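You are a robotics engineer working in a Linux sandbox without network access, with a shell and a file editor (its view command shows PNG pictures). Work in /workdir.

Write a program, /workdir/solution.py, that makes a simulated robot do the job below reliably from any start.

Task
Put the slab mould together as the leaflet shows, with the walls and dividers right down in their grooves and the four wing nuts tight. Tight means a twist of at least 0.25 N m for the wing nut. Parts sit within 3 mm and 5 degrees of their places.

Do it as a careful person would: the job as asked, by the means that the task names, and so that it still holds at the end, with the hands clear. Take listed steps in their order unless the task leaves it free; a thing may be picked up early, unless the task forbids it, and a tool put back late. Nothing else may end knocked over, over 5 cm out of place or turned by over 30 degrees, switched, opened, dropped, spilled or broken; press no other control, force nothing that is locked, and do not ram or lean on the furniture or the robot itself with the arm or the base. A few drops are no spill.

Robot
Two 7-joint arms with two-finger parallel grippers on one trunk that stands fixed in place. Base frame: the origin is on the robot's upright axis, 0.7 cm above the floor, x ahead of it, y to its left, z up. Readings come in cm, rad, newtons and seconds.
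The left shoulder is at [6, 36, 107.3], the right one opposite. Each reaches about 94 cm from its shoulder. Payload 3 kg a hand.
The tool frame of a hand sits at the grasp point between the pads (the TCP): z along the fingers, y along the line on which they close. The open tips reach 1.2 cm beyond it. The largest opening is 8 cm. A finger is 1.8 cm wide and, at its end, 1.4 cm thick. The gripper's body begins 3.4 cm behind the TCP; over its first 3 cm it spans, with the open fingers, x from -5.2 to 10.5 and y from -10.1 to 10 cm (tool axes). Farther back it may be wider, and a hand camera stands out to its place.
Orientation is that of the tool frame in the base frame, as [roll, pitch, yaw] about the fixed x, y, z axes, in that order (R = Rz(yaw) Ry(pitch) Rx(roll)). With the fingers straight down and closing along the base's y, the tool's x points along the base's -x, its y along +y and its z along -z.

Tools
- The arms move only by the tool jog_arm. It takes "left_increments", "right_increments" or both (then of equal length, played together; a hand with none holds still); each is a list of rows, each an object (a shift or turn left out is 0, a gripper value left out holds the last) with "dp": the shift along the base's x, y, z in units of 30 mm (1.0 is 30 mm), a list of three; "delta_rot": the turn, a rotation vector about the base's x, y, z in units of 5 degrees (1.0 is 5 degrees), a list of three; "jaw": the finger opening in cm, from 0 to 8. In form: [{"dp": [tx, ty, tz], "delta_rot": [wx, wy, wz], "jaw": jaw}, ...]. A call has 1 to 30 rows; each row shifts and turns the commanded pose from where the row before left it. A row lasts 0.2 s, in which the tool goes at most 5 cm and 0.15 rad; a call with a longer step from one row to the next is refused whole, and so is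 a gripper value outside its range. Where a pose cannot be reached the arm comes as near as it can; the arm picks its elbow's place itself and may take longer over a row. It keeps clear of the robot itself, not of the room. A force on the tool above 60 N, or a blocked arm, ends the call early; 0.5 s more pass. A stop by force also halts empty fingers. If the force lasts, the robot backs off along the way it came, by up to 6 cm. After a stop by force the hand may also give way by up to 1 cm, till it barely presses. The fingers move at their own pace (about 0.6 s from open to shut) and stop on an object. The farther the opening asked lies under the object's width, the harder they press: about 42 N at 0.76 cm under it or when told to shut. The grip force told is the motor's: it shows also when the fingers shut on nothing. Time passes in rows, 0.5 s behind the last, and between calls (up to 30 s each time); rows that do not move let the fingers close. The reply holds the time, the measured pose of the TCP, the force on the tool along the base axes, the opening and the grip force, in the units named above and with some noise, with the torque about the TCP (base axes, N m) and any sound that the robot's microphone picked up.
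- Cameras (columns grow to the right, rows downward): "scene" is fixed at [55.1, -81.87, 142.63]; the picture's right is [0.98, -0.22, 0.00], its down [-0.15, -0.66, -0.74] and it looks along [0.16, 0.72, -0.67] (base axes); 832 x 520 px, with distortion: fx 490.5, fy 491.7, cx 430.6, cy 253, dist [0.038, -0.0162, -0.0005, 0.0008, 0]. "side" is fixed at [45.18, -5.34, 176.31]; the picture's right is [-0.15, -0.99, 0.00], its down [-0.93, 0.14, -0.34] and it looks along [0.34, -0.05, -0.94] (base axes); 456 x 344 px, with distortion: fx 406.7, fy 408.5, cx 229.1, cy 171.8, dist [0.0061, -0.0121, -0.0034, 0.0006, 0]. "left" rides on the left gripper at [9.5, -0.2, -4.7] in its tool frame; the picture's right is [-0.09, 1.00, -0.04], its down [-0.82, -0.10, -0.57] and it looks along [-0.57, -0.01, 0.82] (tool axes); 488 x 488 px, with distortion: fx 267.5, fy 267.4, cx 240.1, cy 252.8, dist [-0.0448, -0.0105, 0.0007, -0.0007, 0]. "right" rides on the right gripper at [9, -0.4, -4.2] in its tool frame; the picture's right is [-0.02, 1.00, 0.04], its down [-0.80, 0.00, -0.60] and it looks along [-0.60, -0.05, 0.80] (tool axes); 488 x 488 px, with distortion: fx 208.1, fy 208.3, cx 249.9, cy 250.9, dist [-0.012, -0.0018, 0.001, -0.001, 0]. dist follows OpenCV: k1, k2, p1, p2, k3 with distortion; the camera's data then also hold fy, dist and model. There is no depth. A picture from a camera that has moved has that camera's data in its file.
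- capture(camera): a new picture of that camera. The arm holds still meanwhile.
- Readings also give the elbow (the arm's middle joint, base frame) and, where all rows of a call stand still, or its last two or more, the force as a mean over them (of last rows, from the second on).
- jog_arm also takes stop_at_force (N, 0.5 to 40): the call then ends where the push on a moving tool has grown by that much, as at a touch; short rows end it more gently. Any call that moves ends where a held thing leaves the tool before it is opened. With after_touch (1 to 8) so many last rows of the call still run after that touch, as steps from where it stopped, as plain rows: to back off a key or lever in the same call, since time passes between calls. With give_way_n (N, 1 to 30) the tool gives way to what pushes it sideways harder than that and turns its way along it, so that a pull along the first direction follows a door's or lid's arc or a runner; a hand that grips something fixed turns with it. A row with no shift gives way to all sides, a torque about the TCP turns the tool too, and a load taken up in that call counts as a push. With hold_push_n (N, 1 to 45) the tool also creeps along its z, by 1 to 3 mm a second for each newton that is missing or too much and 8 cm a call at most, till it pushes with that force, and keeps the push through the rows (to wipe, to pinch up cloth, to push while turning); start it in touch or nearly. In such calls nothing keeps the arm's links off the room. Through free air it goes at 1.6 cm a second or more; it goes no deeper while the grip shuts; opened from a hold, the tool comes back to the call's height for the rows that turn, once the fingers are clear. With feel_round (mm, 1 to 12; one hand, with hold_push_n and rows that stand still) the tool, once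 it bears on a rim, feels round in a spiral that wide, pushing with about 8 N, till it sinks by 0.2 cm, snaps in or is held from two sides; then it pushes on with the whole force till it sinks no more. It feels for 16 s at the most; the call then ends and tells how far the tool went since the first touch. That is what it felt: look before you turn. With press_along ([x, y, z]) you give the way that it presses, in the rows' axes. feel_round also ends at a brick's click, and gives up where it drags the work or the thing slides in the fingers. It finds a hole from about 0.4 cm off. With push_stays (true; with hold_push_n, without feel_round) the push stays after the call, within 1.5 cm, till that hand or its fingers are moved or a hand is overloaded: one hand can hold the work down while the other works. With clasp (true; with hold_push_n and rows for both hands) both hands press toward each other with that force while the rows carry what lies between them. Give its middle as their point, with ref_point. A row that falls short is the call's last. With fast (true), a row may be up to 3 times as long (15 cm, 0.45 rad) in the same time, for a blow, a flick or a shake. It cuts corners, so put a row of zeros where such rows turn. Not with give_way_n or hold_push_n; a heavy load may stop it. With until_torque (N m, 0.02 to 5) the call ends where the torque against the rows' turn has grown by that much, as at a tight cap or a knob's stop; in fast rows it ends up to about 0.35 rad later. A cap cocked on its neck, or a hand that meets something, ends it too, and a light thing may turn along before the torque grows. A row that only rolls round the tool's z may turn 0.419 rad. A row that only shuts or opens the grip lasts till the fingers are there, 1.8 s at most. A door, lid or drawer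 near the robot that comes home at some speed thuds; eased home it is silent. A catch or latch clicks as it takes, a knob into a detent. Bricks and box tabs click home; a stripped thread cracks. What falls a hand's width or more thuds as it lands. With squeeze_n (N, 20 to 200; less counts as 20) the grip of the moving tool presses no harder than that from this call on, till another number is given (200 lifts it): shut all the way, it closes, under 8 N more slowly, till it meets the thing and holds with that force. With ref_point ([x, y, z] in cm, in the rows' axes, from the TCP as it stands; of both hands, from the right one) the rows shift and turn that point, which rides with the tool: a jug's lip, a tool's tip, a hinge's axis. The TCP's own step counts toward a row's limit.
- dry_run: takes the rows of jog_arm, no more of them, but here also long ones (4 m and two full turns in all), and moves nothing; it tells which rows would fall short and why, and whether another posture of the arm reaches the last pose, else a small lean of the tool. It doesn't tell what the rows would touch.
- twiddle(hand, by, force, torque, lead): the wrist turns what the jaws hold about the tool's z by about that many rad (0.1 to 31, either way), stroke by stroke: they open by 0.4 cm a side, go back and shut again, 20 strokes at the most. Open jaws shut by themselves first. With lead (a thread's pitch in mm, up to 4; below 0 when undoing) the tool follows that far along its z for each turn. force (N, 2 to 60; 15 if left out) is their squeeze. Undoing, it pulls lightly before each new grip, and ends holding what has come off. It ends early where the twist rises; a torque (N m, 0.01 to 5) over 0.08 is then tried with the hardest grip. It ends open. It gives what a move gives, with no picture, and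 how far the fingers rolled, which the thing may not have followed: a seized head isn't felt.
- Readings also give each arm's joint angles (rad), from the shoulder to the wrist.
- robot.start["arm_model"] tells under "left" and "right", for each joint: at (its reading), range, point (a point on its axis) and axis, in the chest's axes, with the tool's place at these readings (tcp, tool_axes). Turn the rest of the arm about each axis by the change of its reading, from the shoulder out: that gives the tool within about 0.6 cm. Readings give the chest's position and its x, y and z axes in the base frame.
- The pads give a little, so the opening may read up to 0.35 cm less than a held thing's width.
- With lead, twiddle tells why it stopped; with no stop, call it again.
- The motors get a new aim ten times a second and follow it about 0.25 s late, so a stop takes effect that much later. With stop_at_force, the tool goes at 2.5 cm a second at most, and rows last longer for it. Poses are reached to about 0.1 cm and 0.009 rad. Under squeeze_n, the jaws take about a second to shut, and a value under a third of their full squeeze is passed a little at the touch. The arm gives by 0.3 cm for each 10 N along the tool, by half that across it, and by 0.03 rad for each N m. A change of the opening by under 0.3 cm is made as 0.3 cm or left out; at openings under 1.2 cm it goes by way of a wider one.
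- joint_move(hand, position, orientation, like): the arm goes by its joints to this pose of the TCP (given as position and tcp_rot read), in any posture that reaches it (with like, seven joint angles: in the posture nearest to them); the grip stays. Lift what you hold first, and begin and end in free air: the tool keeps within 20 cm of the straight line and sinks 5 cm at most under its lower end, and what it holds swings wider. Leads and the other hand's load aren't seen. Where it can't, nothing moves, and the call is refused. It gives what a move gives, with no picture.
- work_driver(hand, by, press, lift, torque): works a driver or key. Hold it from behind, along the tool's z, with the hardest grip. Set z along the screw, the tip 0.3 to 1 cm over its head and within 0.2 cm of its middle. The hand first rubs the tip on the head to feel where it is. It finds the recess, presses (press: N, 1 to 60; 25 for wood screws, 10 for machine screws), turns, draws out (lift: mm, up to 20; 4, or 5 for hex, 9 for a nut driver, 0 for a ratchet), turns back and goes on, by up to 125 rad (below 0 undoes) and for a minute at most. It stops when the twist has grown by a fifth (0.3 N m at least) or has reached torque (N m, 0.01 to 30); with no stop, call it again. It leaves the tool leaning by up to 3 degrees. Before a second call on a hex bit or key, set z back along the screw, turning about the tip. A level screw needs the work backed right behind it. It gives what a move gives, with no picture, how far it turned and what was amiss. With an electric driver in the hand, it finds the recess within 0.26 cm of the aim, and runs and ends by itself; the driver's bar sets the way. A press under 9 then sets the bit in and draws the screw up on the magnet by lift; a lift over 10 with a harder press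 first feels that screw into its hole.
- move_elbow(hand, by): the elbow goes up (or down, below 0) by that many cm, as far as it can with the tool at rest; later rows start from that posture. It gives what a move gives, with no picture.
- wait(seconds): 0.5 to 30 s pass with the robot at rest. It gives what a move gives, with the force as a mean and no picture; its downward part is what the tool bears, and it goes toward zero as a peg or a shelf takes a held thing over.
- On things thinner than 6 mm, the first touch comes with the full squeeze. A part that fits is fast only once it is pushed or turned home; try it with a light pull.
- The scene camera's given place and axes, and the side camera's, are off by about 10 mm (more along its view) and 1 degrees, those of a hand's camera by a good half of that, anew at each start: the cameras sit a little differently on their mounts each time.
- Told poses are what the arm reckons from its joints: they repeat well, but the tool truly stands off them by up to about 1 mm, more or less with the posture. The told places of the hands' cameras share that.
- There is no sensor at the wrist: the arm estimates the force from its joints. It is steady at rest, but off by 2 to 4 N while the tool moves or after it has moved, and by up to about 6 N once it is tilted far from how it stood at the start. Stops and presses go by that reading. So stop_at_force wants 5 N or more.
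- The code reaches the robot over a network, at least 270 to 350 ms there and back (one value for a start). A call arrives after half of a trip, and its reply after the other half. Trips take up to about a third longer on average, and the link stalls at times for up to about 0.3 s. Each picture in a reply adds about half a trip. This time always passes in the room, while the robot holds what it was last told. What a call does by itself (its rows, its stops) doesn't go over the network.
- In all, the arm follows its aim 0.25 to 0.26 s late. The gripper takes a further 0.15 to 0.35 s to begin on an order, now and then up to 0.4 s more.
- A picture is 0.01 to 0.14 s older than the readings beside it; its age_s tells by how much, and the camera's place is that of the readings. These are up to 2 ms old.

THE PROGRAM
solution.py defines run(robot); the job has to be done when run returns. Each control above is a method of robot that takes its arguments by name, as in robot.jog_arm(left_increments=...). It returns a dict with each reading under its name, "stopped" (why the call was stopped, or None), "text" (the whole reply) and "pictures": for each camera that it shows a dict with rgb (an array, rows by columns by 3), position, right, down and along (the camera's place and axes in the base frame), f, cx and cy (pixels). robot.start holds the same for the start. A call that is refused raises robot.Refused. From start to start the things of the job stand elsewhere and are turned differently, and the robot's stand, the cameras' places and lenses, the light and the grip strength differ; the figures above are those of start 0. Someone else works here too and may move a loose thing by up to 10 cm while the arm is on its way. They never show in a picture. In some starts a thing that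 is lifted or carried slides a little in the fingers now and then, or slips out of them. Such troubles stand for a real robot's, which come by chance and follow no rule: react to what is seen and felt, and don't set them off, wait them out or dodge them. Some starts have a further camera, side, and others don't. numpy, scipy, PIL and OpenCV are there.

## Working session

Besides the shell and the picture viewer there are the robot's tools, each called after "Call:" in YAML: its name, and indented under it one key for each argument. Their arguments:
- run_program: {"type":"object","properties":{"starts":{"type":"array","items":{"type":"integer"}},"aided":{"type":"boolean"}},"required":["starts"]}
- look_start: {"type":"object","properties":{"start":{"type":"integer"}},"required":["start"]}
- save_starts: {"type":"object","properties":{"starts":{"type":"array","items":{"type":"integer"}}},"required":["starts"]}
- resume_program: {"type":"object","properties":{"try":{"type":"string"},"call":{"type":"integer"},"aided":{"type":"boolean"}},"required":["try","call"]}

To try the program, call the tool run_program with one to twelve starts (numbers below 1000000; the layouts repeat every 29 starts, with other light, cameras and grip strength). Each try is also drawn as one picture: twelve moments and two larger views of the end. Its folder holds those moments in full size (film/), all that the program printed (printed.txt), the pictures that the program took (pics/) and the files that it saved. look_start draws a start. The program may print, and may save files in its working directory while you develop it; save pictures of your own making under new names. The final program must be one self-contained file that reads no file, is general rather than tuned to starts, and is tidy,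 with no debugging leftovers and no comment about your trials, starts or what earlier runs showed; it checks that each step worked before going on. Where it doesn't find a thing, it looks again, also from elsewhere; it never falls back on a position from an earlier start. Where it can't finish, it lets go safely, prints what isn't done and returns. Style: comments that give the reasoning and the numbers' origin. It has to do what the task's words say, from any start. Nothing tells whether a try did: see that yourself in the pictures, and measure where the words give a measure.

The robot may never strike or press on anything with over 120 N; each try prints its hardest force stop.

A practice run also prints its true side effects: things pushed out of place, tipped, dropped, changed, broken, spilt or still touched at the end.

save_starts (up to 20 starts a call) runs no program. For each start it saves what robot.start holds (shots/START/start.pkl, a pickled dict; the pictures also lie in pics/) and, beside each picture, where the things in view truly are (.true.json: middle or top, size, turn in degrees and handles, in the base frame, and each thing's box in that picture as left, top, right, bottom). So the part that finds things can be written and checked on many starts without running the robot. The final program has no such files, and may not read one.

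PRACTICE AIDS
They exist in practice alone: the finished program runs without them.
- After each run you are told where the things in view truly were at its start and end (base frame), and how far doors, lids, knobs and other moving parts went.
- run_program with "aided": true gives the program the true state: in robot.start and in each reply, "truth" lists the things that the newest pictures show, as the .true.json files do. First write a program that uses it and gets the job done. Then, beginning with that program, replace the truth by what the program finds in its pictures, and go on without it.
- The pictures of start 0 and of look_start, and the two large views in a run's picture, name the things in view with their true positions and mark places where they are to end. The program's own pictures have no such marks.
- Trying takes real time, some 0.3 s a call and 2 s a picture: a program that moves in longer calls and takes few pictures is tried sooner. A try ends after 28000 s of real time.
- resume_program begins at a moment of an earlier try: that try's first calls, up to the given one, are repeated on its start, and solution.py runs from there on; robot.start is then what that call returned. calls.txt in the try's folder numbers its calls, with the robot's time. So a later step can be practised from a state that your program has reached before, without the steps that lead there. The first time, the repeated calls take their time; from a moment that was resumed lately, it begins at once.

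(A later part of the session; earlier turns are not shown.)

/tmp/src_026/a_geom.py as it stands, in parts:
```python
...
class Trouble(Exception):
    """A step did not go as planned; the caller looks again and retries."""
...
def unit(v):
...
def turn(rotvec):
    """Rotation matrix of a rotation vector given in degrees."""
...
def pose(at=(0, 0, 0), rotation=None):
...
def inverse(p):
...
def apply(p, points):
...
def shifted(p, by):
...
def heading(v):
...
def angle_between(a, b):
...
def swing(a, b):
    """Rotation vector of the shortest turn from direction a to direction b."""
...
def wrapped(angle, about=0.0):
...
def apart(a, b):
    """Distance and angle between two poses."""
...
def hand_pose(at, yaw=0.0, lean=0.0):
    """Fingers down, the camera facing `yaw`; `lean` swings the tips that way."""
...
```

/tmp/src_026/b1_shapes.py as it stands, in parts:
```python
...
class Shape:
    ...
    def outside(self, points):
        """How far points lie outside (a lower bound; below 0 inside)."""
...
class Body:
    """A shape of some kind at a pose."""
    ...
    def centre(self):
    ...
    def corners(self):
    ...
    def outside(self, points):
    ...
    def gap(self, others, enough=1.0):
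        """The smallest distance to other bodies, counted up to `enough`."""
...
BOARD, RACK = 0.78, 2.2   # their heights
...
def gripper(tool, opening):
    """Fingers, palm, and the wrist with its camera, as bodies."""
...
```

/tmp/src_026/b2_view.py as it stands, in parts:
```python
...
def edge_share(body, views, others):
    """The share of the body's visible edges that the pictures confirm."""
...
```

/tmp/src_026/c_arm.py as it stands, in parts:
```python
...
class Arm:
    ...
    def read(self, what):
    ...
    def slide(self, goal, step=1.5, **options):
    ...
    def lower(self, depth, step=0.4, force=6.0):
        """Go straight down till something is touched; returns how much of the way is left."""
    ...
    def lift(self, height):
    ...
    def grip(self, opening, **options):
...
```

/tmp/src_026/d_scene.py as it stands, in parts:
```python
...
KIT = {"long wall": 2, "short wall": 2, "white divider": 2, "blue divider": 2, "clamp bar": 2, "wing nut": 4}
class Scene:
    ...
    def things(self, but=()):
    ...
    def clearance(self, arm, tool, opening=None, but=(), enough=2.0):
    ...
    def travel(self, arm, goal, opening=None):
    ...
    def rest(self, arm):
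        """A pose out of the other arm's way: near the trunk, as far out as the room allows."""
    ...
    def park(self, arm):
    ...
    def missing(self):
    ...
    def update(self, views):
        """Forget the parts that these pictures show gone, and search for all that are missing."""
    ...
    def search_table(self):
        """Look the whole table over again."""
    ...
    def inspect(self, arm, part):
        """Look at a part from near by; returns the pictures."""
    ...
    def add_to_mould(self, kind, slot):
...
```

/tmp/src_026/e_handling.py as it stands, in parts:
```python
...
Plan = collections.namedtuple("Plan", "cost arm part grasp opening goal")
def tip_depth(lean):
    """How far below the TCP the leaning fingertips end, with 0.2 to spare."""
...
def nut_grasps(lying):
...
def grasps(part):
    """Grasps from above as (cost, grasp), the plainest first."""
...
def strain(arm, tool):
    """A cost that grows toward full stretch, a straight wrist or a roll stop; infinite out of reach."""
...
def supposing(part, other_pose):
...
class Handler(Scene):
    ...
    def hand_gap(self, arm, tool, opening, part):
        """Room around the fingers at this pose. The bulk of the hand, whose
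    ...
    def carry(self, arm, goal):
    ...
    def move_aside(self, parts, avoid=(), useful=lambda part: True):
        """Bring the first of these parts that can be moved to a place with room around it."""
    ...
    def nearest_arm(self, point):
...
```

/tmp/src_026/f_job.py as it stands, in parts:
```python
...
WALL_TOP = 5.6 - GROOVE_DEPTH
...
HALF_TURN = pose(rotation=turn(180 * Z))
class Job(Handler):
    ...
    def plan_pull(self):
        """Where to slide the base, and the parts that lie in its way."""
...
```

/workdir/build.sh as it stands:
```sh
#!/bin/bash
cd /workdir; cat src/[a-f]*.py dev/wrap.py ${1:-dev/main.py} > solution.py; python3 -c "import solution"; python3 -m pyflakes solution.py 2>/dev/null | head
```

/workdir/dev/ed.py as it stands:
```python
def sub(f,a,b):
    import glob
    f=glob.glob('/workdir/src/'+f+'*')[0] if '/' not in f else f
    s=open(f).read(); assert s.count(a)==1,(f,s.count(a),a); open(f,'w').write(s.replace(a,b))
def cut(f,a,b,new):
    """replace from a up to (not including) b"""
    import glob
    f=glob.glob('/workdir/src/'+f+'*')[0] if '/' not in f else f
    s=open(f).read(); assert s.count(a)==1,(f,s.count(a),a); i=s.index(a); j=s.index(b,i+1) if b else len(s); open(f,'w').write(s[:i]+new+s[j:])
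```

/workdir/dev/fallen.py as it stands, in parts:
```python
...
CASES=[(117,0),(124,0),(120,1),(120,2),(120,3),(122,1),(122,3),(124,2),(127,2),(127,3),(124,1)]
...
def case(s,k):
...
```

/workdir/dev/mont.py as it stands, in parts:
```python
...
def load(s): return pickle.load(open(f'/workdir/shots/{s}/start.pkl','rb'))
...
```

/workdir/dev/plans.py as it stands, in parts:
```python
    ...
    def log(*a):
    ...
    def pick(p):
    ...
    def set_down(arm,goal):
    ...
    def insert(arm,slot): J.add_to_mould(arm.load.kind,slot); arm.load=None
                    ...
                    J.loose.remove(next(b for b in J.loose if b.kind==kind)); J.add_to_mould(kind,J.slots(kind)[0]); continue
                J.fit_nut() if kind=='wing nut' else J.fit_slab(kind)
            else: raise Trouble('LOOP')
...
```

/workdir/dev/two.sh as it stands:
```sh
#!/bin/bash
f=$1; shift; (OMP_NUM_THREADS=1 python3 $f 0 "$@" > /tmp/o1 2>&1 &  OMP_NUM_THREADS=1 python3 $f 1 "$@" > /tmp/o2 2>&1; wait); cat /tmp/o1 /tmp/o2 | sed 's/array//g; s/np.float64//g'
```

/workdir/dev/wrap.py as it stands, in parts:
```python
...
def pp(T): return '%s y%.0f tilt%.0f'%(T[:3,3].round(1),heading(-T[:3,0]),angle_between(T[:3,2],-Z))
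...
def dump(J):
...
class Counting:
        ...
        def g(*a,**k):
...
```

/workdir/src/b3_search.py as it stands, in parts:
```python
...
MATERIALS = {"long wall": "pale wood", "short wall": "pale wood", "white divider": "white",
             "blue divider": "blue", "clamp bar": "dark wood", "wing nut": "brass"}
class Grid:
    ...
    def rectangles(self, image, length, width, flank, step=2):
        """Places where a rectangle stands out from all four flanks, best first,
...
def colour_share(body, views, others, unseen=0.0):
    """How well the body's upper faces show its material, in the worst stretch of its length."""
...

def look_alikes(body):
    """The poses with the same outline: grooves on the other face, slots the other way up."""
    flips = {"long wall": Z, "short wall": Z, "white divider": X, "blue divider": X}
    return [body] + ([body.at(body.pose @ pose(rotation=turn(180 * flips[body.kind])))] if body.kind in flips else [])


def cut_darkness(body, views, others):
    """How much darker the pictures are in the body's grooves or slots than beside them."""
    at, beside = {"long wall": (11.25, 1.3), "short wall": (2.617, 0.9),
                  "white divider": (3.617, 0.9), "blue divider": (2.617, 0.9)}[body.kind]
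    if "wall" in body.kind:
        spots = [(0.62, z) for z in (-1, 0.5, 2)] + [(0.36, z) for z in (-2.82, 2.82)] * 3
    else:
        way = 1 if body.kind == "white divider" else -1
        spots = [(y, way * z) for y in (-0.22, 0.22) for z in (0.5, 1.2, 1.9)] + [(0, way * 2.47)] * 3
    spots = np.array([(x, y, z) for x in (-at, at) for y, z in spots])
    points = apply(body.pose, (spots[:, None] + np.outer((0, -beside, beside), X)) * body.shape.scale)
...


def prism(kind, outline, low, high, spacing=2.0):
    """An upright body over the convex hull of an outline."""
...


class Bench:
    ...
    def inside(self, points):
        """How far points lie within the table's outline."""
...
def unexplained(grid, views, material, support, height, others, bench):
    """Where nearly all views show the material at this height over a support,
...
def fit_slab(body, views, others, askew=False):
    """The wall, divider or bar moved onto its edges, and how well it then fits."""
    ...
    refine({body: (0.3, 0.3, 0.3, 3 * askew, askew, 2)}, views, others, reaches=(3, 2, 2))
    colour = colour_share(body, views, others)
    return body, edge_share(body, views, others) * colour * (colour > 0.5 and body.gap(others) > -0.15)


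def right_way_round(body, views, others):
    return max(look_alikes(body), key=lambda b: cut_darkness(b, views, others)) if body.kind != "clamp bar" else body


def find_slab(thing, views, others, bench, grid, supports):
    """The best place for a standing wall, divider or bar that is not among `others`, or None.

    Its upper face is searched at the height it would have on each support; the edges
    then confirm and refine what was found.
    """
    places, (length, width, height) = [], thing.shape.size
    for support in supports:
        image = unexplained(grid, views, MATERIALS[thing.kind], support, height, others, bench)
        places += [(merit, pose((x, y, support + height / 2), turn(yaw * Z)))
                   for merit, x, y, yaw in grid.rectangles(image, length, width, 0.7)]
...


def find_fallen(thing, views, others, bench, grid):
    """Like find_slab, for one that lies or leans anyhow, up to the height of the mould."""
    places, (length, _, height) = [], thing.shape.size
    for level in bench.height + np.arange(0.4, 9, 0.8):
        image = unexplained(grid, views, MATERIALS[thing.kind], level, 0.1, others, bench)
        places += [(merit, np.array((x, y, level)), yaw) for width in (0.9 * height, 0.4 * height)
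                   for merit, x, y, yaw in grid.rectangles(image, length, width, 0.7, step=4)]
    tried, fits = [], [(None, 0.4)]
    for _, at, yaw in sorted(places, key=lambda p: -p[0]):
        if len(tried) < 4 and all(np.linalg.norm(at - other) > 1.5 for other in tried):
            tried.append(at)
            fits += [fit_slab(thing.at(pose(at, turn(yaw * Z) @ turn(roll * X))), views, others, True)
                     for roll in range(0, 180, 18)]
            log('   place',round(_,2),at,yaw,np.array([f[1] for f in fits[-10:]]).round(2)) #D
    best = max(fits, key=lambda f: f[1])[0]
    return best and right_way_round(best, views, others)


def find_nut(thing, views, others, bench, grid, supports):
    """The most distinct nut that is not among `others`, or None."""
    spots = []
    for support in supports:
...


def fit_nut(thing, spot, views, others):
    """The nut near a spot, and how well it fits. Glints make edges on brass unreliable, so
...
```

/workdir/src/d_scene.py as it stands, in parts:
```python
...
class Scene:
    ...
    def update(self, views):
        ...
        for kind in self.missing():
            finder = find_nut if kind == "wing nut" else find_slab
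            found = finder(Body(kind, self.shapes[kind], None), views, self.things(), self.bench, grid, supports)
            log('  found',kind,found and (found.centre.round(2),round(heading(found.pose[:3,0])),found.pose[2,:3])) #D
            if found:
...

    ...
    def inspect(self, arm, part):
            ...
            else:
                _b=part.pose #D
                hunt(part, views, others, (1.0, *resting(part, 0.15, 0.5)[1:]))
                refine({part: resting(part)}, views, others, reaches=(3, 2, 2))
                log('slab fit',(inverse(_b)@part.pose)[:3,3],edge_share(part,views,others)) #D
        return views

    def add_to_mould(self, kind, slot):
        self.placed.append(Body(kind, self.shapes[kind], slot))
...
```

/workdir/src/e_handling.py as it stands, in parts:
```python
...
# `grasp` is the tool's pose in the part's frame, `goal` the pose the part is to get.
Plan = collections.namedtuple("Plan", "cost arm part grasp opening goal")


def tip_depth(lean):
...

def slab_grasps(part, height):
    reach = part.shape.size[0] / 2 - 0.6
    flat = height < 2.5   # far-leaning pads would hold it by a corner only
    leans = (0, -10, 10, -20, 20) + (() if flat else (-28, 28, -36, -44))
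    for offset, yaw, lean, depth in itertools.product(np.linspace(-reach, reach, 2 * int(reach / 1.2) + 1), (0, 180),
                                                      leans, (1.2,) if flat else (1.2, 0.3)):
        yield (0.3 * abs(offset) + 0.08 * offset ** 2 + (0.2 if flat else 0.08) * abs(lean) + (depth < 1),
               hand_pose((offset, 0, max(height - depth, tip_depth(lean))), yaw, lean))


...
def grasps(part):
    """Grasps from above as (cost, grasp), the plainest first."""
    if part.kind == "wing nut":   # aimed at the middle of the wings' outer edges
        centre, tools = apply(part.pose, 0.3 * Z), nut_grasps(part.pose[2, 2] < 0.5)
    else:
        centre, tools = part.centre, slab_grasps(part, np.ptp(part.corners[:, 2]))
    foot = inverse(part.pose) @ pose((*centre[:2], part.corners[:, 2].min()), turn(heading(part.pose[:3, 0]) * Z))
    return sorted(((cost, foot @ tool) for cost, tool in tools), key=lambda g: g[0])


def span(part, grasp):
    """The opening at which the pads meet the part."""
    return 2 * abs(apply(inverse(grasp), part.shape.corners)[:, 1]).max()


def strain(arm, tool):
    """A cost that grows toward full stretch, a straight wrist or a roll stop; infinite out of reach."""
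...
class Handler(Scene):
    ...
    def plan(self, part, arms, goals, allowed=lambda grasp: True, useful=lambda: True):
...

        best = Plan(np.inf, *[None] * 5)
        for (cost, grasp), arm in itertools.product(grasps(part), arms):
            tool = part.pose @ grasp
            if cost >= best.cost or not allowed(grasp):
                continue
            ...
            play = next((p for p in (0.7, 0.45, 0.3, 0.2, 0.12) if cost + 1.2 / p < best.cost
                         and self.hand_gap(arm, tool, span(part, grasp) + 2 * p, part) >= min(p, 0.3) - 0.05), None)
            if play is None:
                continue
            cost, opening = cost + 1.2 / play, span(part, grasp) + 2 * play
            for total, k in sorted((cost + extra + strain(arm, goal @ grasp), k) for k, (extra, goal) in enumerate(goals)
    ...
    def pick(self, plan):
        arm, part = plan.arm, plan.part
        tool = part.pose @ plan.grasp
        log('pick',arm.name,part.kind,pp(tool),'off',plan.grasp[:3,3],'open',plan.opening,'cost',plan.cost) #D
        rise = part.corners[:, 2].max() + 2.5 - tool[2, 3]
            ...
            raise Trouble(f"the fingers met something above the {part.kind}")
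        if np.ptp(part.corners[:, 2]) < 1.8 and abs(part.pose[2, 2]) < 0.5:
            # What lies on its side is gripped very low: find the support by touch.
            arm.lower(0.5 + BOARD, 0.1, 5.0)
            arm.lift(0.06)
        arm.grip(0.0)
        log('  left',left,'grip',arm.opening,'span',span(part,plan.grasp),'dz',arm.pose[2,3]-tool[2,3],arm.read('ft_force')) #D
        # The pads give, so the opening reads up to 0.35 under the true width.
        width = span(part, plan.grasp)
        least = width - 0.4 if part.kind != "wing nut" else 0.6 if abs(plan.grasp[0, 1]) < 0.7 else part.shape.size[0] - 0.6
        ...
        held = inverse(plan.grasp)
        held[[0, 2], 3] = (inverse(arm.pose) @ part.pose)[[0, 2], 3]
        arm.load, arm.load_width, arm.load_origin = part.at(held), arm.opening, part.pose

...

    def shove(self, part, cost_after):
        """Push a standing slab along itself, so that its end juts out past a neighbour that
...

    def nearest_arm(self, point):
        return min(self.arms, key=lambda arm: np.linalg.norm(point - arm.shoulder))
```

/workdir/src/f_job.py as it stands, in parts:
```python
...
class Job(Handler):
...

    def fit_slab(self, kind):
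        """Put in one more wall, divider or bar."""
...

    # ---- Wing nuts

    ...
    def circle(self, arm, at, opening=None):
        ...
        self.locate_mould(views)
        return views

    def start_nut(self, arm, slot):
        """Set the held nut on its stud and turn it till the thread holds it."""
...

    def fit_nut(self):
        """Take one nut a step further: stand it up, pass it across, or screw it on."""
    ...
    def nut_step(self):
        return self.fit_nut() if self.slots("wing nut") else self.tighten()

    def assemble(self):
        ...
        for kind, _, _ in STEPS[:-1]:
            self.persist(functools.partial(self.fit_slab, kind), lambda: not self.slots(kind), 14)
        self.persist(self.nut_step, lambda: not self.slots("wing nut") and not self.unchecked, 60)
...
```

View /workdir/dev/v.png

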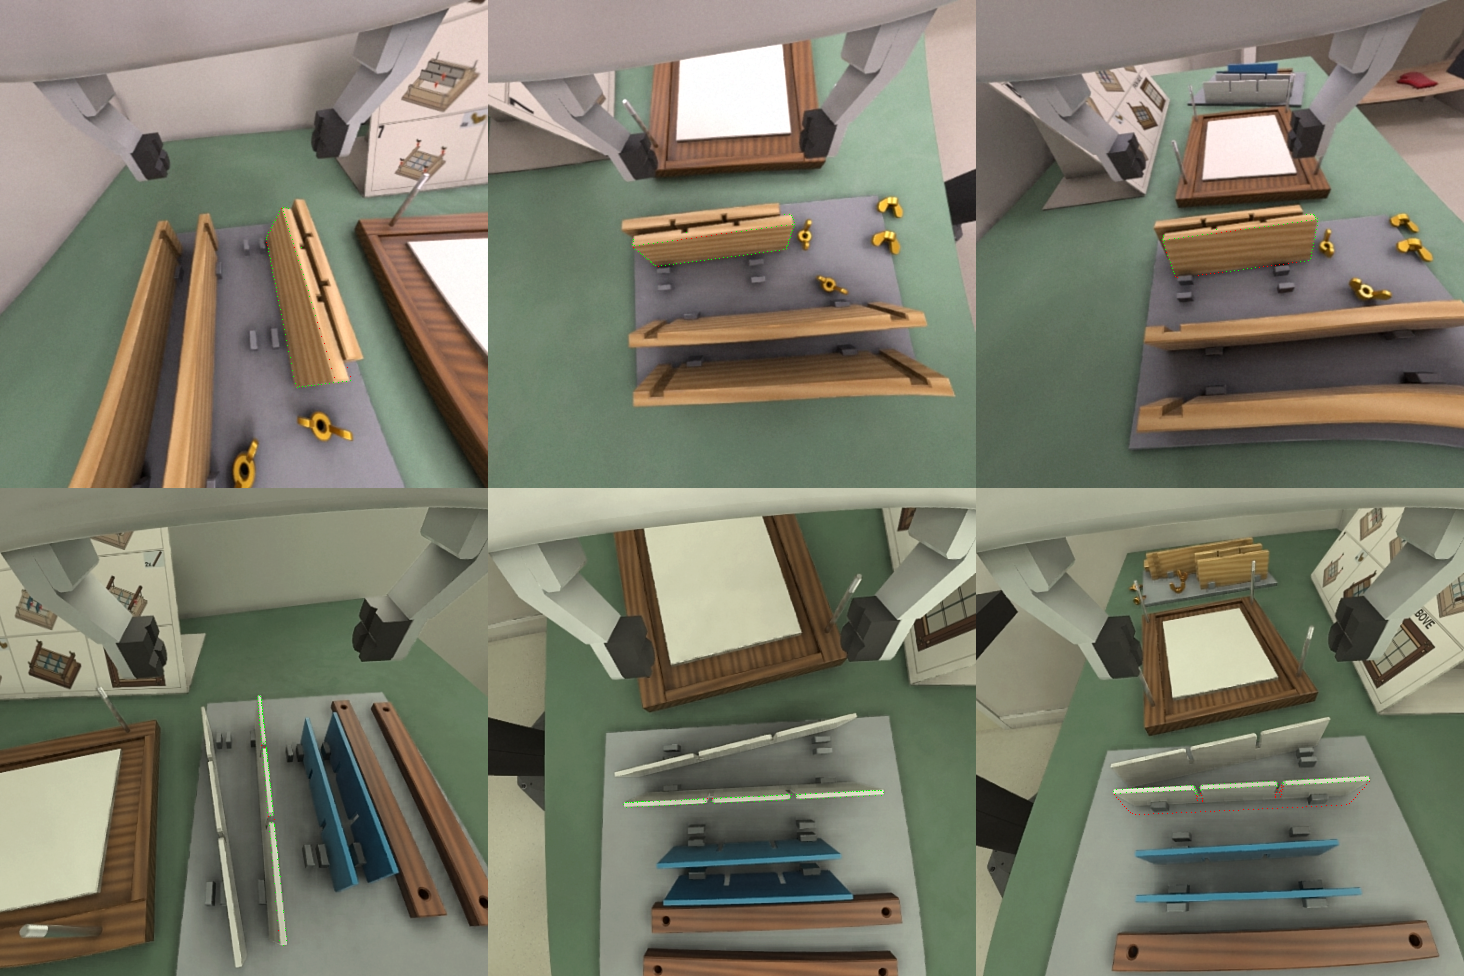

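```bash
cd /workdir && python3 - <<'EOF'
exec(open('dev/ed.py').read())
sub('b3_','''    colour = colour_share(body, views, others)
    return body, edge_share(body, views, others) * colour * (colour > 0.5 and body.gap(others) > -0.15)
''','''    colour = colour_share(body, views, others)
    # What has fallen may have nudged the thing that it leans on.
    clear = body.gap([b for b in others if b.kind != "board"]) > (-0.45 if askew else -0.15)
    return body, edge_share(body, views, others) * colour * (colour > 0.5 and clear)
''')
cut('b3_','def right_way_round','def find_slab','')
cut('b3_','def look_alikes','def cut_darkness','')
sub('b3_','def prism(','''def right_way_round(body, views, others):
    """Choose among the poses with the same outline: a wall's grooves may be on the other
    face, a divider's slots in the other edge. Walls and bars are the same either way up."""
    def flipped(axis):
        return body.at(body.pose @ pose(rotation=turn(180 * axis)))

    if "divider" not in body.kind and body.pose[2, 2] < 0:
        body = flipped(Y)
    if body.kind == "clamp bar":
        return body
    return max(body, flipped(Z if "wall" in body.kind else X), key=lambda b: cut_darkness(b, views, others))


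def prism(''')
cut('b3_','def find_fallen(','def find_nut(','''def find_fallen(thing, views, others, bench, grid):
    """Like find_slab, for one that lies or leans anyhow, up to the height of the mould."""
    places, (length, thickness, height) = [], thing.shape.size
    for level in bench.height + np.arange(0.4, 9, 0.8):
        image = unexplained(grid, views, MATERIALS[thing.kind], level, 0.1, others, bench)
        for width, below, rolls in ((0.9 * height, 0.5, (50, 70, 90, 110, 130)), (0.4 * height, 1.5, (-40, -20, 20, 40)),
                                    (thickness, height / 2, (-12, 0, 12))):
            places += [(merit, np.array((x, y, level - below)), yaw, rolls)
                       for merit, x, y, yaw in grid.rectangles(image, length, width, 0.7, step=3)]
    tried, best = [], (None, 0.5)
    for _, at, yaw, rolls in sorted(places, key=lambda p: -p[0]):
        alike = [np.linalg.norm(at - other) for other, other_rolls in tried if other_rolls == rolls]
        if len(alike) < 4 and min(alike, default=9) > 1.2 and best[1] < 0.75:
            tried.append((at, rolls))
            best = max(best, *(fit_slab(thing.at(pose(at, turn(yaw * Z) @ turn(roll * X))), views, others, True)
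                               for roll in rolls), key=lambda f: f[1])
    log('  fallen',thing.kind,len(tried),best[1]) #D
    return best[0] and right_way_round(best[0], views, others)


''')
sub('d_','''            finder = find_nut if kind == "wing nut" else find_slab
            found = finder(Body(kind, self.shapes[kind], None), views, self.things(), self.bench, grid, supports)
''','''            search = Body(kind, self.shapes[kind], None), views, self.things(), self.bench, grid
            found = find_nut(*search, supports) if kind == "wing nut" else find_slab(*search, supports) or find_fallen(*search)
''')
cut('d_','''                _b=part.pose #D''','''        return views

    def add_to''','''                _b=part.pose #D
                # A tilt that was not known before has to prove itself.
                (plain, fit), (tilted, tilted_fit) = (fit_slab(part, views, others, askew) for askew in (False, True))
                if max(fit, tilted_fit) > 0.35:
                    part.pose = (tilted if tilted_fit > fit + 0.1 * (part.pose[2, 2] > 0.9999) else plain).pose
                log('slab fit',(inverse(_b)@part.pose)[:3,3],fit,tilted_fit,part.pose[2,:3],'cut',part.kind!='clamp bar' and cut_darkness(part,views,others)) #D
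''')

# ---- handling
sub('e_','''def slab_grasps(part, height):
    reach = part.shape.size[0] / 2 - 0.6
    flat = height < 2.5   # far-leaning pads would hold it by a corner only
    leans = (0, -10, 10, -20, 20) + (() if flat else (-28, 28, -36, -44))
    for offset, yaw, lean, depth in itertools.product(np.linspace(-reach, reach, 2 * int(reach / 1.2) + 1), (0, 180),
                                                      leans, (1.2,) if flat else (1.2, 0.3)):
        yield (0.3 * abs(offset) + 0.08 * offset ** 2 + (0.2 if flat else 0.08) * abs(lean) + (depth < 1),
               hand_pose((offset, 0, max(height - depth, tip_depth(lean))), yaw, lean))
''','''def lies_flat(part):
    return abs(part.pose[2, 2]) < 0.65


def footing(slab):
    """A frame along the slab, level across it, at the height of its lowest long edge."""
    along = slab.pose[:3, 0]
    across = unit(np.cross(Z, along))
    frame = pose(slab.centre, np.column_stack([along, across, np.cross(along, across)]))
    return frame @ pose(apply(inverse(frame), slab.corners)[:, 2].min() * Z)


def squared(part):
    """The part as it will stand between shut pads: they set a leaning slab straight."""
    if part.kind == "wing nut" or lies_flat(part):
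        return part
    return part.at(footing(part) @ pose(part.shape.high * Z, turn(180 * (part.pose[2, 2] < 0) * X)))


def slab_grasps(part):
    reach, (_, thickness, height) = part.shape.size[0] / 2 - 0.6, part.shape.size
    for offset, yaw in itertools.product(np.linspace(-reach, reach, 2 * int(reach / 1.2) + 1), (0, 180)):
        if lies_flat(part):
            # The other hand has to take it over, 9 away on the side without the camera.
            ahead = offset if yaw else -offset
            for lean, rise in itertools.product((0, -10, 10, -20, 20), np.arange(0, thickness - 0.25, 0.37)):
                if ahead + reach > 9:
                    yield (0.06 * (ahead - 4.5) ** 2 + 0.2 * abs(lean) + 6 * rise,
                           hand_pose((offset, 0, tip_depth(lean) + rise), yaw, lean))
        else:
            low = height < 2.5   # far-leaning pads would hold it by a corner only
            for lean, depth in itertools.product((0, -10, 10, -20, 20) + (() if low else (-28, 28, -36, -44)),
                                                 (1.2,) if low else (1.2, 0.3)):
                yield (0.3 * abs(offset) + 0.08 * offset ** 2 + (0.2 if low else 0.08) * abs(lean) + (depth < 1),
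                       hand_pose((offset, 0, max(height - depth, tip_depth(lean))), yaw, lean))
''')
cut('e_','''    if part.kind == "wing nut":   # aimed at''','def strain','''    if part.kind == "wing nut":   # aimed at the middle of the wings' outer edges
        foot = pose((*apply(part.pose, 0.3 * Z)[:2], part.corners[:, 2].min()), turn(heading(part.pose[:3, 0]) * Z))
        tools = nut_grasps(lies_flat(part))
    else:
        foot, tools = footing(part), slab_grasps(part)
    return sorted(((cost, inverse(part.pose) @ foot @ tool) for cost, tool in tools), key=lambda g: g[0])


def span(part, tool):
    """The opening at which the pads meet the part."""
    return 2 * abs(apply(inverse(tool), part.corners)[:, 1]).max()


''')
sub('e_','''        best = Plan(np.inf, *[None] * 5)
        for (cost, grasp), arm in itertools.product(grasps(part), arms):
            tool = part.pose @ grasp
''','''        best, gripped = Plan(np.inf, *[None] * 5), squared(part)
        for (cost, grasp), arm in itertools.product(grasps(gripped), arms):
            tool = gripped.pose @ grasp
''')
sub('e_','span(part, grasp) + 2 * p, part)','span(part, tool) + 2 * p, part)')
sub('e_','span(part, grasp) + 2 * play','span(part, tool) + 2 * play')
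sub('e_','''        tool = part.pose @ plan.grasp
        log('pick''','''        gripped = squared(part)
        tool = gripped.pose @ plan.grasp
        log('pick''')
sub('e_','''        if np.ptp(part.corners[:, 2]) < 1.8 and abs(part.pose[2, 2]) < 0.5:
            # What lies on its side is gripped very low: find the support by touch.
            arm.lower(0.5 + BOARD, 0.1, 5.0)
''','''        if lies_flat(part) and part.kind.endswith(("nut", "divider")):
            # On their sides these are gripped very low: find the support by touch.
            arm.lower(0.5 + BOARD if part.kind == "wing nut" else 0.7, 0.1, 5.0)
''')
sub('e_',"span(part,plan.grasp),'dz'","span(gripped,tool),'dz'")
sub('e_','width = span(part, plan.grasp)','width = span(gripped, tool)')
sub('e_','''(inverse(arm.pose) @ part.pose)[[0, 2], 3]
        arm.load, arm.load_width, arm.load_origin = part.at(held), arm.opening, part.pose''','''(inverse(arm.pose) @ gripped.pose)[[0, 2], 3]
        arm.load, arm.load_width, arm.load_origin = part.at(held), arm.opening, gripped.pose''')
cut('e_','    def shove(self','    def nearest_arm','''    def cost_if_pushed(self, part, push, cost_after):
        """The cost of the work that follows a push; infinite where the part can't go there."""
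        moved = part.at(shifted(part.pose, push))
        cost = sum(3 if b.kind == "wing nut" else np.inf for b in self.things(but=[part])
                   if moved.gap([b]) < min(-0.1 if b.kind == "board" else 0.05, part.gap([b]) - 0.15))
        if cost == np.inf or self.bench.inside((moved.corners + moved.centre) / 2).min() < 0:
            return np.inf
        with supposing(part, moved.pose):
            return cost + cost_after() + np.linalg.norm(push)

    def shove(self, part, cost_after):
        """Move a slab with the shut fingertips till it juts out past whatever stands too
        near for a finger: push it by its end or, where it lies flat, drag it by its face.
        `cost_after` is asked with the part moved. Returns whether there was a way to."""
        foot, (length, thickness, height), flat = footing(part), part.shape.size, lies_flat(part)
        moves = [way * distance * X for way in (-1, 1) for distance in ((3.5, 6, 9, 12) if flat else (3.5, 6))]
        options = []
        for move in moves + flat * [distance * Y for distance in (-4, -2, 2, 4)]:
            push = foot[:3, :3] @ move * (1, 1, 0)
            cost = self.cost_if_pushed(part, push, cost_after)
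            if cost == np.inf:
                continue
            for arm, yaw, lean, off in itertools.product(self.arms, (0, 90, 180, 270), (0, 20), (0, -0.5, 0.5, -1, 1)):
                half_depth, half_width = (1.5, 0.9) if yaw % 180 else (1.2, 1.4)   # of the shut fingertips
                if flat:   # pressed off its middle, it would swing round when dragged sideways
                    at = (off * (length / 2 - 2) * (not move[1]), 0, part.centre[2] - foot[2, 3] + thickness / 2 + tip_depth(lean))
                else:
                    at = (-np.sign(move[0]) * (length / 2 + half_depth + 0.7), off * (half_width - 0.4),
                          max(0.7 * height * part.pose[2, 2], tip_depth(lean) + 0.2))
                start = foot @ hand_pose(at, yaw, lean)
                tools = [shifted(start, share * (push + 0.7 * unit(push))) for share in np.linspace(0, 1, 4)]
                total = cost + max(strain(arm, t) for t in tools) + abs(off) + 0.1 * lean
                if total < np.inf and all(self.hand_gap(arm, t, 0, part) > 0.25 for t in tools):
                    options.append((total, arm, start, tools[-1]))
        log('shove',part.kind,len(options),[(o[0],pp(o[2]),(o[3]-o[2])[:2,3]) for o in sorted(options,key=lambda o:o[0])[:1]]) #D
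        if options:
            self.push(part, *min(options, key=lambda o: o[0])[1:])
        return bool(options)

    def push(self, part, arm, start, end):
        way = unit((end - start)[:3, 3])
        self.travel(arm, shifted(start, 5 * Z), 0)
        if lies_flat(part):
            arm.lower(6)
            # The rubber pads hold it better than the table does.
            arm.slide(shifted(arm.aim, (end - start)[:3, 3]), 0.3, hold_push_n=6, stop_at_force=15)
            arm.aim = arm.pose
        elif arm.lower(5) < 0.3:
            arm.slide(end, 0.3, stop_at_force=10)
            arm.slide(shifted(arm.aim, -0.7 * way))
        part.pose = shifted(part.pose, max(0, (arm.pose - start)[:3, 3] @ way) * way)
        arm.lift(5)

    def plan_hand_over(self, part, goals):
        """A slab that lies flat can be gripped by its edges only, and has to go in by its
        faces. Returns one plan to bring it to where the hands meet, both canted by 45
        degrees, and one for the other hand to take it on to a goal; or None."""
        first = self.plan(part, self.arms, [(0, part.pose)])
        if first is None:
            return None
        holder, taker, opening = first.arm, first.arm.other, part.shape.size[1] + 3.5
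        holding, best = gripper(first.grasp, 8), Plan(np.inf, *[None] * 5)
        for cost, grasp in grasps(part.at(pose())):
            if cost < best.cost and all(b.gap(holding, 3.5) >= 3.5 for b in gripper(grasp, opening)):
                for extra, goal in goals:
                    total = cost + extra + strain(taker, goal @ grasp)
                    if total < best.cost and self.hand_gap(taker, goal @ grasp, opening - 2, part) > 0:
                        best = Plan(total, taker, part, grasp, opening, goal)
        if best.arm is None:
            return None
        options, tilt = [], turn(swing((first.grasp + best.grasp)[:3, 2], -Z))
        for x, y, yaw in itertools.product((52, 58, 64), (-10, 0, 10), range(0, 360, 15)):
            meeting = pose((x, y, self.mould.centre[2] + 17), turn(yaw * Z) @ tilt)
            tools = {plan.arm: [meeting @ plan.grasp @ pose(-back * Z) for back in (0, BACK_OFF)] for plan in (first, best)}
            cost = sum(strain(arm, tool) for arm in tools for tool in tools[arm])
            if cost < np.inf and all(self.clearance(arm, tool, 8) >= 2 for arm in tools for tool in tools[arm]):
                room = min(holder.room(tools[holder][0], tool) for tool in tools[taker])
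                options += [(cost - room + 0.1 * abs(y) + 0.1 * abs(x - 64), meeting)] * int(room > 3.2)
        log('meet',part.kind,first.cost,first.grasp[:3,3],best.cost,best.grasp[:3,3],len(options)) #D
        return (first._replace(goal=min(options, key=lambda o: o[0])[1]), best) if options else None

    def hand_over(self, first, second):
        holder, taker = first.arm, second.arm
        self.park(taker)
        self.pick(first)
        self.carry(holder, first.goal)
        tool = holder.pose @ holder.load.pose @ second.grasp
        self.travel(taker, tool @ pose(-BACK_OFF * Z), second.opening)
        if not taker.slide(tool, 0.5, stop_at_force=12):
            taker.grip(0.0)
        log('handover',pp(holder.pose),pp(taker.pose),apart(taker.pose,tool),taker.opening,holder.opening,taker.read('ft_force')) #D
        if not -0.25 < taker.opening - first.part.shape.size[1] < 0.3:
            taker.grip(second.opening)
            taker.slide(tool @ pose(-BACK_OFF * Z))
            raise Trouble(f"the other hand missed the {first.part.kind}")
        taker.load, holder.load = first.part.at(inverse(second.grasp)), None
        taker.load.pose[2, 3] += (inverse(taker.pose) @ tool)[2, 3]
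        holder.grip(8.0)
        holder.slide(holder.aim @ pose(-BACK_OFF * Z))
        taker.load_width, taker.load_origin = taker.opening, second.goal

''')
sub('e_','''opening goal")
''','''opening goal")
BACK_OFF = 7.0   # how far from its grasp a hand is clear of a slab that the other one holds
''')
cut('f_','    def fit_slab(self','    # ---- Wing nuts','''    def slab_step(self, kind):
        """Put in one more wall, divider or bar, or take it a step toward that."""
        turns = [pose()] if "wall" in kind else [pose(), HALF_TURN]
        slots = [slot @ half for slot in self.slots(kind) for half in turns]
        parts = self.loose_parts(kind)
        goals = [(0, self.mould.pose @ slot) for slot in slots]

        def plans():
            """Each part's best plan for each place, costed with what that leaves to its twin."""
            table = {(part, k): self.plan(part, self.arms, goals[k:k + len(turns)]) for part in self.loose
                     if part.kind == kind and not lies_flat(part) for k in range(0, len(slots), len(turns))}
            log('plans',[(k,p and round(p.cost,1)) for (_,k),p in table.items()]) #D
            return [plan._replace(cost=plan.cost + 0.7 * min([twin.cost if twin else 30 for (other, j), twin in table.items()
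                                                              if other is not part and j != k], default=0))
                    for (part, k), plan in table.items() if plan]

        def cost_alone(part, limit=np.inf):
            plan = self.plan(part, self.arms, [(0, part.pose)] if lies_flat(part) else goals)
            return plan.cost if plan and plan.cost < limit else np.inf

        # Where neither part has a plan they take turns, since either may be in the other's way.
        plan = min(plans(), key=lambda p: p.cost, default=None)
        part = plan.part if plan else parts[0]
        self.loose.sort(key=lambda b: b is part)
        self.inspect(plan.arm if plan else self.nearest_arm(part.centre), part)
        if part not in self.loose:
            return
        slabs = [b for b in self.loose if b is not part and b.kind != "wing nut"]
        if lies_flat(part) or (kind != "clamp bar" and part.gap(slabs + [self.mould], 4) < 3):
            now = cost_alone(part)
            if now > 12 and self.shove(part, lambda: cost_alone(part, now - 2)):
                return
        if lies_flat(part):
            first, plan = self.plan_hand_over(part, goals + self.way_stations(part)) or (None, None)
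            if plan is None:
                raise Trouble(f"found no way to stand the {kind} up")
            self.hand_over(first, plan)
        else:
            plan = min((p for p in plans() if p.part is part), key=lambda p: p.cost, default=None)
            plan = plan or self.plan(part, self.arms, self.way_stations(part))
            if plan is None:
                self.move_aside([part])
                return
            self.pick(plan)
        for slot, (_, goal) in zip(slots, goals):
            if goal is plan.goal:
                self.insert(plan.arm, slot)
                return
        self.set_down(plan.arm, plan.goal)

    def way_stations(self, part):
        """Goals for a part that no one grip brings to its place. The mould's floor, or for a bar
        the walls' tops, is level and in both hands' reach. A divider would not stand there."""
        height, yaws = (WALL_TOP, (90, 270)) if part.kind == "clamp bar" else (0, (0, 180, 20, 200, -20, 160))
        goals = [self.mould.pose @ pose((x, 0, height * part.shape.scale + part.shape.size[2] / 2), turn(yaw * Z))
                 for x in (0, -1.5, 1.5) for yaw in yaws if "divider" not in part.kind]
        return [(20 + 0.1 * rank, goal) for rank, goal in enumerate(goals)
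                if part.at(shifted(goal, 0.6 * Z)).gap(self.things(but=[part])) > 0.5]

    def loose_parts(self, kind):
        if kind in self.missing():
            self.search_table()
        parts = [b for b in self.loose if b.kind == kind]
        if not parts:
            raise Trouble(f"no {kind} is to be seen")
        return parts

''')
sub('f_','functools.partial(self.fit_slab, kind)','functools.partial(self.slab_step, kind)')
sub('f_','    def fit_nut(self):','    def advance_nut(self):')
sub('f_','self.fit_nut() if','self.advance_nut() if')
EOF
sed -i 's/J\.fit_slab/J.slab_step/g; s/J\.fit_nut/J.advance_nut/g' dev/plans.py; ./build.sh
cat > dev/tfall.py <<'EOF'
exec(open('/workdir/dev/fallen.py').read())
half=int(sys.argv[1])
if len(sys.argv)<3: log=lambda *a:0
out={}
for s,k in CASES[half::2]:
    J,a,b,rec=case(s,k); V=a[1:]; t0=time.process_time(); old=list(J.loose); miss=J.missing
    J.missing=lambda:[m for m in miss() if m==rec['kind']]
    J.update(V)
    for f in J.loose:
      if f not in old:
        t=min(rec['truth'],key=lambda t:np.linalg.norm(f.centre-t['centre']))
        print(s,k,'err',(f.centre-t['centre']).round(2),'yaw',round(wrapped(2*(heading(f.pose[:3,0])-t['yaw']))/2),'tilt',round(angle_between(f.pose[:3,2],Z)),t['tilt'],'yup',f.pose[2,1].round(1),'edge',round(edge_share(f,V,J.things()),2),'cpu',round(time.process_time()-t0),flush=True)
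    if J.missing(): print(s,k,'MISSING',J.missing())
    pickle.dump([(b.kind,b.pose) for b in J.loose],open(f'/tmp/fall_{s}_{k}.pkl','wb'))
EOF
dev/two.sh dev/tfall.py
```

```text
117 0 err [-0.    0.11  0.01] yaw 0 tilt 89 90 yup 1.0 edge 0.84 cpu 3
120 1 err [ 0.03  0.08 -0.04] yaw 0 tilt 91 90 yup 1.0 edge 0.87 cpu 5
120 3 err [ 0.04  0.1  -0.35] yaw 1 tilt 71 86 yup -0.9 edge 0.6 cpu 5
122 3 err [-0.05  0.16  0.11] yaw 0 tilt 0 0 yup 0.0 edge 0.9 cpu 6
122 3 err [-0.07  0.19  0.08] yaw 0 tilt 41 42 yup -0.7 edge 0.76 cpu 6
127 2 err [2.37 0.37 0.1 ] yaw 0 tilt 1 0 yup 0.0 edge 0.76 cpu 6
124 1 err [-0.   -0.38  0.03] yaw 0 tilt 4 6 yup 0.1 edge 0.8 cpu 4
124 0 err [ 0.02 -0.03  0.01] yaw 0 tilt 88 90 yup 1.0 edge 0.86 cpu 3
120 2 err [-0.01 -0.05  0.07] yaw 0 tilt 76 102 yup 1.0 edge 0.82 cpu 3
122 1 err [-0.26  0.5   0.  ] yaw 0 tilt 0 9 yup 0.0 edge 0.38 cpu 10
122 1 err [0.1  0.27 0.15] yaw 0 tilt 71 72 yup -0.9 edge 0.83 cpu 10
124 2 err [-0.01  0.01 -0.01] yaw 0 tilt 87 90 yup 1.0 edge 0.82 cpu 3
127 3 err [ 0.29  0.43 -0.8 ] yaw 0 tilt 0 5 yup 0.0 edge 0.48 cpu 1
```

```bash
cd /workdir && python3 - <<'EOF'
exec(open('dev/ed.py').read())
sub('b3_','''    clear = body.gap([b for b in others if b.kind != "board"]) > (-0.45 if askew else -0.15)
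''','''    clear = all(body.gap([b]) > (-0.4 if askew else -0.15) and b.outside([body.centre])[0] > 0.05
                for b in others if b.kind != "board")
''')
EOF
cat > dev/tfall2.py <<'EOF'
exec(open('/workdir/dev/fallen.py').read())
half=int(sys.argv[1])
class Done(Exception): pass
for s,k in CASES[half::2]:
    J,a,b,rec=case(s,k); kind=rec['kind']; t0=time.process_time()
    J.loose=[Body(n,J.shapes[n],p) for n,p in pickle.load(open(f'/tmp/fall_{s}_{k}.pkl','rb'))]
    _log=log; log=lambda *a:0
    g,blocking=J.plan_pull(); log=_log
    J.mould.pose=g
    for n in KIT:
        if n==kind: break
        J.loose=[b for b in J.loose if b.kind!=n]
        for sl in J.slots(n): J.add_to_mould(n,sl)
    print('==',s,k,kind,[b.kind for b in blocking])
    J.inspect=lambda *a:0; J.search_table=lambda:0
    def push(part,arm,start,end): part.pose=shifted(part.pose,(end-start)[:3,3]-.7*unit((end-start)[:3,3]))
    J.push=push
    def pick(p): J.loose.remove(p.part); J.cur=p.part; print('  pick',p.arm.name,p.grasp[:3,3].round(1),round(p.cost,1),p.part.pose[2,:3].round(1),pp(p.part.pose@p.grasp))
    J.pick=pick
    def ho(a,b): pick(a); print('  hand over',pp(a.goal@a.grasp),pp(a.goal@b.grasp),bool(J.way(a.arm,a.part.pose@a.grasp,a.goal@a.grasp)),bool(J.way(b.arm,J.rest(b.arm),a.goal@b.grasp)))
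    J.hand_over=ho
    J.insert=lambda arm,slot:J.add_to_mould(kind,slot)
    def sd(arm,g): J.cur.pose=g; J.loose.append(J.cur); print('  set down')
    J.set_down=sd
    def ma(parts): raise Trouble('move aside')
    J.move_aside=ma
    for i in range(6):
        if not J.slots(kind): break
        try: J.slab_step(kind)
        except Trouble as e: print('  TROUBLE',e)
    print('  ->',len(J.slots(kind)),'cpu',round(time.process_time()-t0),flush=True)
EOF
dev/two.sh dev/tfall.py | grep "127 2"; dev/two.sh dev/tfall2.py | cut -c1-170
```

```text
127 2 MISSING ['short wall']
== 117 0 long wall []
plans [(0, (1.7)), (1, (1.7))]
plans [(0, (1.7)), (1, (1.7))]
  pick left [0.  0.  1.4] 1.7 [0. 0. 1.] [76.1 24.3 79.6] y-7 tilt0
plans []
meet long wall 1.72 [4.832 0.774 0.018] 4.79 [-6.04  0.    1.44] 0
  TROUBLE found no way to stand the long wall up
plans []
meet long wall 1.72 [4.832 0.774 0.018] 4.79 [-6.04  0.    1.44] 0
  TROUBLE found no way to stand the long wall up
plans []
meet long wall 1.72 [4.832 0.774 0.018] 4.79 [-6.04  0.    1.44] 0
  TROUBLE found no way to stand the long wall up
plans []
meet long wall 1.72 [4.832 0.774 0.018] 4.79 [-6.04  0.    1.44] 0
  TROUBLE found no way to stand the long wall up
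plans []
meet long wall 1.72 [4.832 0.774 0.018] 4.79 [-6.04  0.    1.44] 0
  TROUBLE found no way to stand the long wall up
  -> 1 cpu 9
== 120 1 white divider []
plans [(0, (1.7)), (2, (1.7))]
plans [(0, (1.7)), (2, (1.7))]
  pick right [0.  0.  1.1] 1.7 [0. 0. 1.] [ 71.  -22.8  79.1] y14 tilt0
plans []
Traceback (most recent call last):
  File "/workdir/dev/tfall2.py", line 29, in <module>
    try: J.slab_step(kind)
         ~~~~~~~~~~~^^^^^^
  File "/workdir/src/f_job.py", line 309, in slab_step
    if now > 12 and self.shove(part, lambda: cost_alone(part, now - 2)):
                    ~~~~~~~~~~^^^^^^^^^^^^^^^^^^^^^^^^^^^^^^^^^^^^^^^^^
  File "/workdir/src/e_handling.py", line 309, in shove
    for move in moves + flat * [distance * Y for distance in (-4, -2, 2, 4)]:
                        ~~~~~^~~~~~~~~~~~~~~~~~~~~~~~~~~~~~~~~~~~~~~~~~~~~~~
TypeError: can't multiply sequence by non-int of type 'numpy.bool'
== 124 0 long wall []
plans [(0, (1.7)), (1, (2.4))]
plans [(0, (1.7)), (1, (2.4))]
  pick left [0.  0.  1.5] 1.7 [0. 0. 1.] [73.6 42.1 78.6] y7 tilt0
plans []
meet long wall 1.72 [4.869 0.715 0.031] 16.51 [-12.174   0.      2.359] 16
  pick left [4.9 0.7 0. ] 1.7 [0. 1. 0.] [67.  45.6 77.2] y7 tilt0
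  hand over [57.5 -5.1 93.5] y-90 tilt44 [ 59.6 -22.2  94.7] y-90 tilt44 True True
  -> 0 cpu 3
== 120 2 short wall []
plans [(0, (3.3)), (1, (4.3))]
plans [(0, (3.3)), (1, (4.3))]
  pick left [0.  0.  1.5] 3.3 [0. 0. 1.] [86.4 29.4 79.6] y170 tilt10
plans []
meet short wall 6.56 [7.095 0.916 0.228] 3.73 [-4.257  0.     2.36 ] 0
  TROUBLE found no way to stand the short wall up
plans []
meet short wall 6.56 [7.095 0.916 0.228] 3.73 [-4.257  0.     2.36 ] 0
  TROUBLE found no way to stand the short wall up
plans []
meet short wall 6.56 [7.095 0.916 0.228] 3.73 [-4.257  0.     2.36 ] 0
  TROUBLE found no way to stand the short wall up
plans []
meet short wall 6.56 [7.095 0.916 0.228] 3.73 [-4.257  0.     2.36 ] 0
  TROUBLE found no way to stand the short wall up
plans []
meet short wall 6.56 [7.095 0.916 0.228] 3.73 [-4.257  0.     2.36 ] 0
  TROUBLE found no way to stand the short wall up
  -> 1 cpu 15
== 122 1 white divider []
plans [(0, (1.7)), (2, (1.7))]
plans [(0, (1.7)), (2, (1.7))]
  pick right [0.  0.  1.1] 1.7 [0. 0. 1.] [ 77.  -25.5  77.5] y18 tilt0
plans []
Traceback (most recent call last):
  File "/workdir/dev/tfall2.py", line 29, in <module>
    try: J.slab_step(kind)
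         ~~~~~~~~~~~^^^^^^
  File "/workdir/src/f_job.py", line 309, in slab_step
    if now > 12 and self.shove(part, lambda: cost_alone(part, now - 2)):
                    ~~~~~~~~~~^^^^^^^^^^^^^^^^^^^^^^^^^^^^^^^^^^^^^^^^^
  File "/workdir/src/e_handling.py", line 309, in shove
    for move in moves + flat * [distance * Y for distance in (-4, -2, 2, 4)]:
                        ~~~~~^~~~~~~~~~~~~~~~~~~~~~~~~~~~~~~~~~~~~~~~~~~~~~~
TypeError: can't multiply sequence by non-int of type 'numpy.bool'
```

```bash
cd /workdir && sed -i 's/    return abs(part.pose\[2, 2\]) < 0.65/    return bool(abs(part.pose[2, 2]) < 0.65)/' src/e_handling.py && cat > /tmp/t1.py <<'EOF'
exec(open('/workdir/dev/fallen.py').read())
J,a,b,rec=case(117,0); L,R=J.arms; print(L.roll_range,R.roll_range)
for holder in (L,):
  for side in (1,-1):
    # part frame: holder along +-y at x=+4.5 with bracket +x ; taker from top at x=-4.5
    g=pose(rotation=turn(side*90*X))@hand_pose((4.5,0,.8),180); t=hand_pose((-4.5,0,1.4),0)
    print(side,min(b.gap(gripper(g,8),6) for b in gripper(t,4.7)))
    for split in (-20,0,20):
      tilt=turn(split*X)@turn(swing((g+t)[:3,2],-Z))
      s=''
      for yaw in range(0,360,15):
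        n=m=0; best=-9
        for x,y in itertools.product((46,52,58,64),(-10,0,10)):
            M=pose((x,y,J.mould.centre[2]+17),turn(yaw*Z)@tilt)
            a=all(strain(holder,M@g@pose(-k*Z))<np.inf for k in (0,7)); b=all(strain(holder.other,M@t@pose(-k*Z))<np.inf for k in (0,7))
            n+=a; m+=b
            if a and b: best=max(best,holder.room(M@g,M@t))
        s+=f' {yaw}:{n}/{m}'+(f'({best:.1f})' if best>-9 else '')
      print(holder.name,side,split,s)
EOF
python3 /tmp/t1.py
```

```text
[-209.  119.] [-119.  209.]
1 2.255456351736994
left 1 -20  0:8/6(-5.4) 15:8/9(0.1) 30:6/12(0.6) 45:6/12(0.6) 60:6/12(0.6) 75:8/8(0.6) 90:9/4(0.6) 105:11/0 120:12/0 135:12/0 150:12/0 165:12/0 180:12/0 195:11/1(0.6) 210:11/1(0.6) 225:11/0 240:6/0 255:0/0 270:0/0 285:6/0 300:12/0 315:11/0 330:10/1 345:9/3
left 1 0  0:5/7 15:4/10(-5.1) 30:3/12(-1.9) 45:3/12(0.6) 60:3/12(0.6) 75:3/11(0.6) 90:5/8(0.6) 105:8/4(0.6) 120:11/0 135:12/1(0.6) 150:12/8(0.6) 165:12/12(0.6) 180:11/10(0.6) 195:10/7(0.6) 210:4/5(0.6) 225:0/1 240:0/0 255:4/0 270:12/0 285:12/2(0.6) 300:12/2(-0.8) 315:11/2(-4.5) 330:10/4(-6.9) 345:7/6
left 1 20  0:4/11(-8.6) 15:2/12 30:1/12(-8.1) 45:0/12 60:0/12 75:0/12 90:2/11(0.6) 105:5/11(0.6) 120:9/11(0.6) 135:12/12(0.6) 150:12/12(0.6) 165:12/12(0.6) 180:10/12(0.6) 195:5/12(0.6) 210:0/9 225:0/3 240:0/0 255:0/0 270:8/0 285:12/3(0.6) 300:12/5(0.6) 315:11/7(0.6) 330:9/8(-2.9) 345:6/10(-6.1)
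-1 2.255456351736993
left -1 -20  0:0/12 15:0/12 30:0/12 45:0/12 60:0/12 75:0/11 90:4/9(0.6) 105:8/8(0.6) 120:12/6(0.6) 135:12/6(0.6) 150:12/6(0.6) 165:9/7(0.4) 180:6/8(-5.1) 195:3/9 210:1/10 225:0/11 240:0/12 255:0/6 270:0/0 285:0/0 300:0/6 315:0/11 330:1/11(0.6) 345:1/11(0.6)
left -1 0  0:10/11(0.6) 15:12/12(0.6) 30:8/12(0.6) 45:1/12(0.6) 60:0/10 75:4/8(0.6) 90:8/5(0.6) 105:11/3(0.6) 120:12/3(0.6) 135:12/2(0.6) 150:12/2(-1.4) 165:10/3(-4.9) 180:8/5(-7.7) 195:6/7 210:4/10(-7.2) 225:3/11(-4.8) 240:3/12(-1.1) 255:2/12(0.6) 270:0/11 285:0/4 300:0/0 315:1/0 330:5/4(0.6) 345:7/10(0.6)
left -1 20  0:12/10(0.6) 15:12/12(0.6) 30:12/12(0.6) 45:12/12(0.6) 60:11/8(0.6) 75:11/5(0.6) 90:11/2(0.6) 105:12/0 120:12/0 135:12/0 150:12/0 165:12/1 180:11/3 195:10/6(-6.4) 210:8/9(-3.1) 225:8/11(0.6) 240:5/12(0.6) 255:3/12(0.6) 270:0/8 285:0/0 300:0/0 315:3/0 330:9/0 345:12/5(0.6)
```

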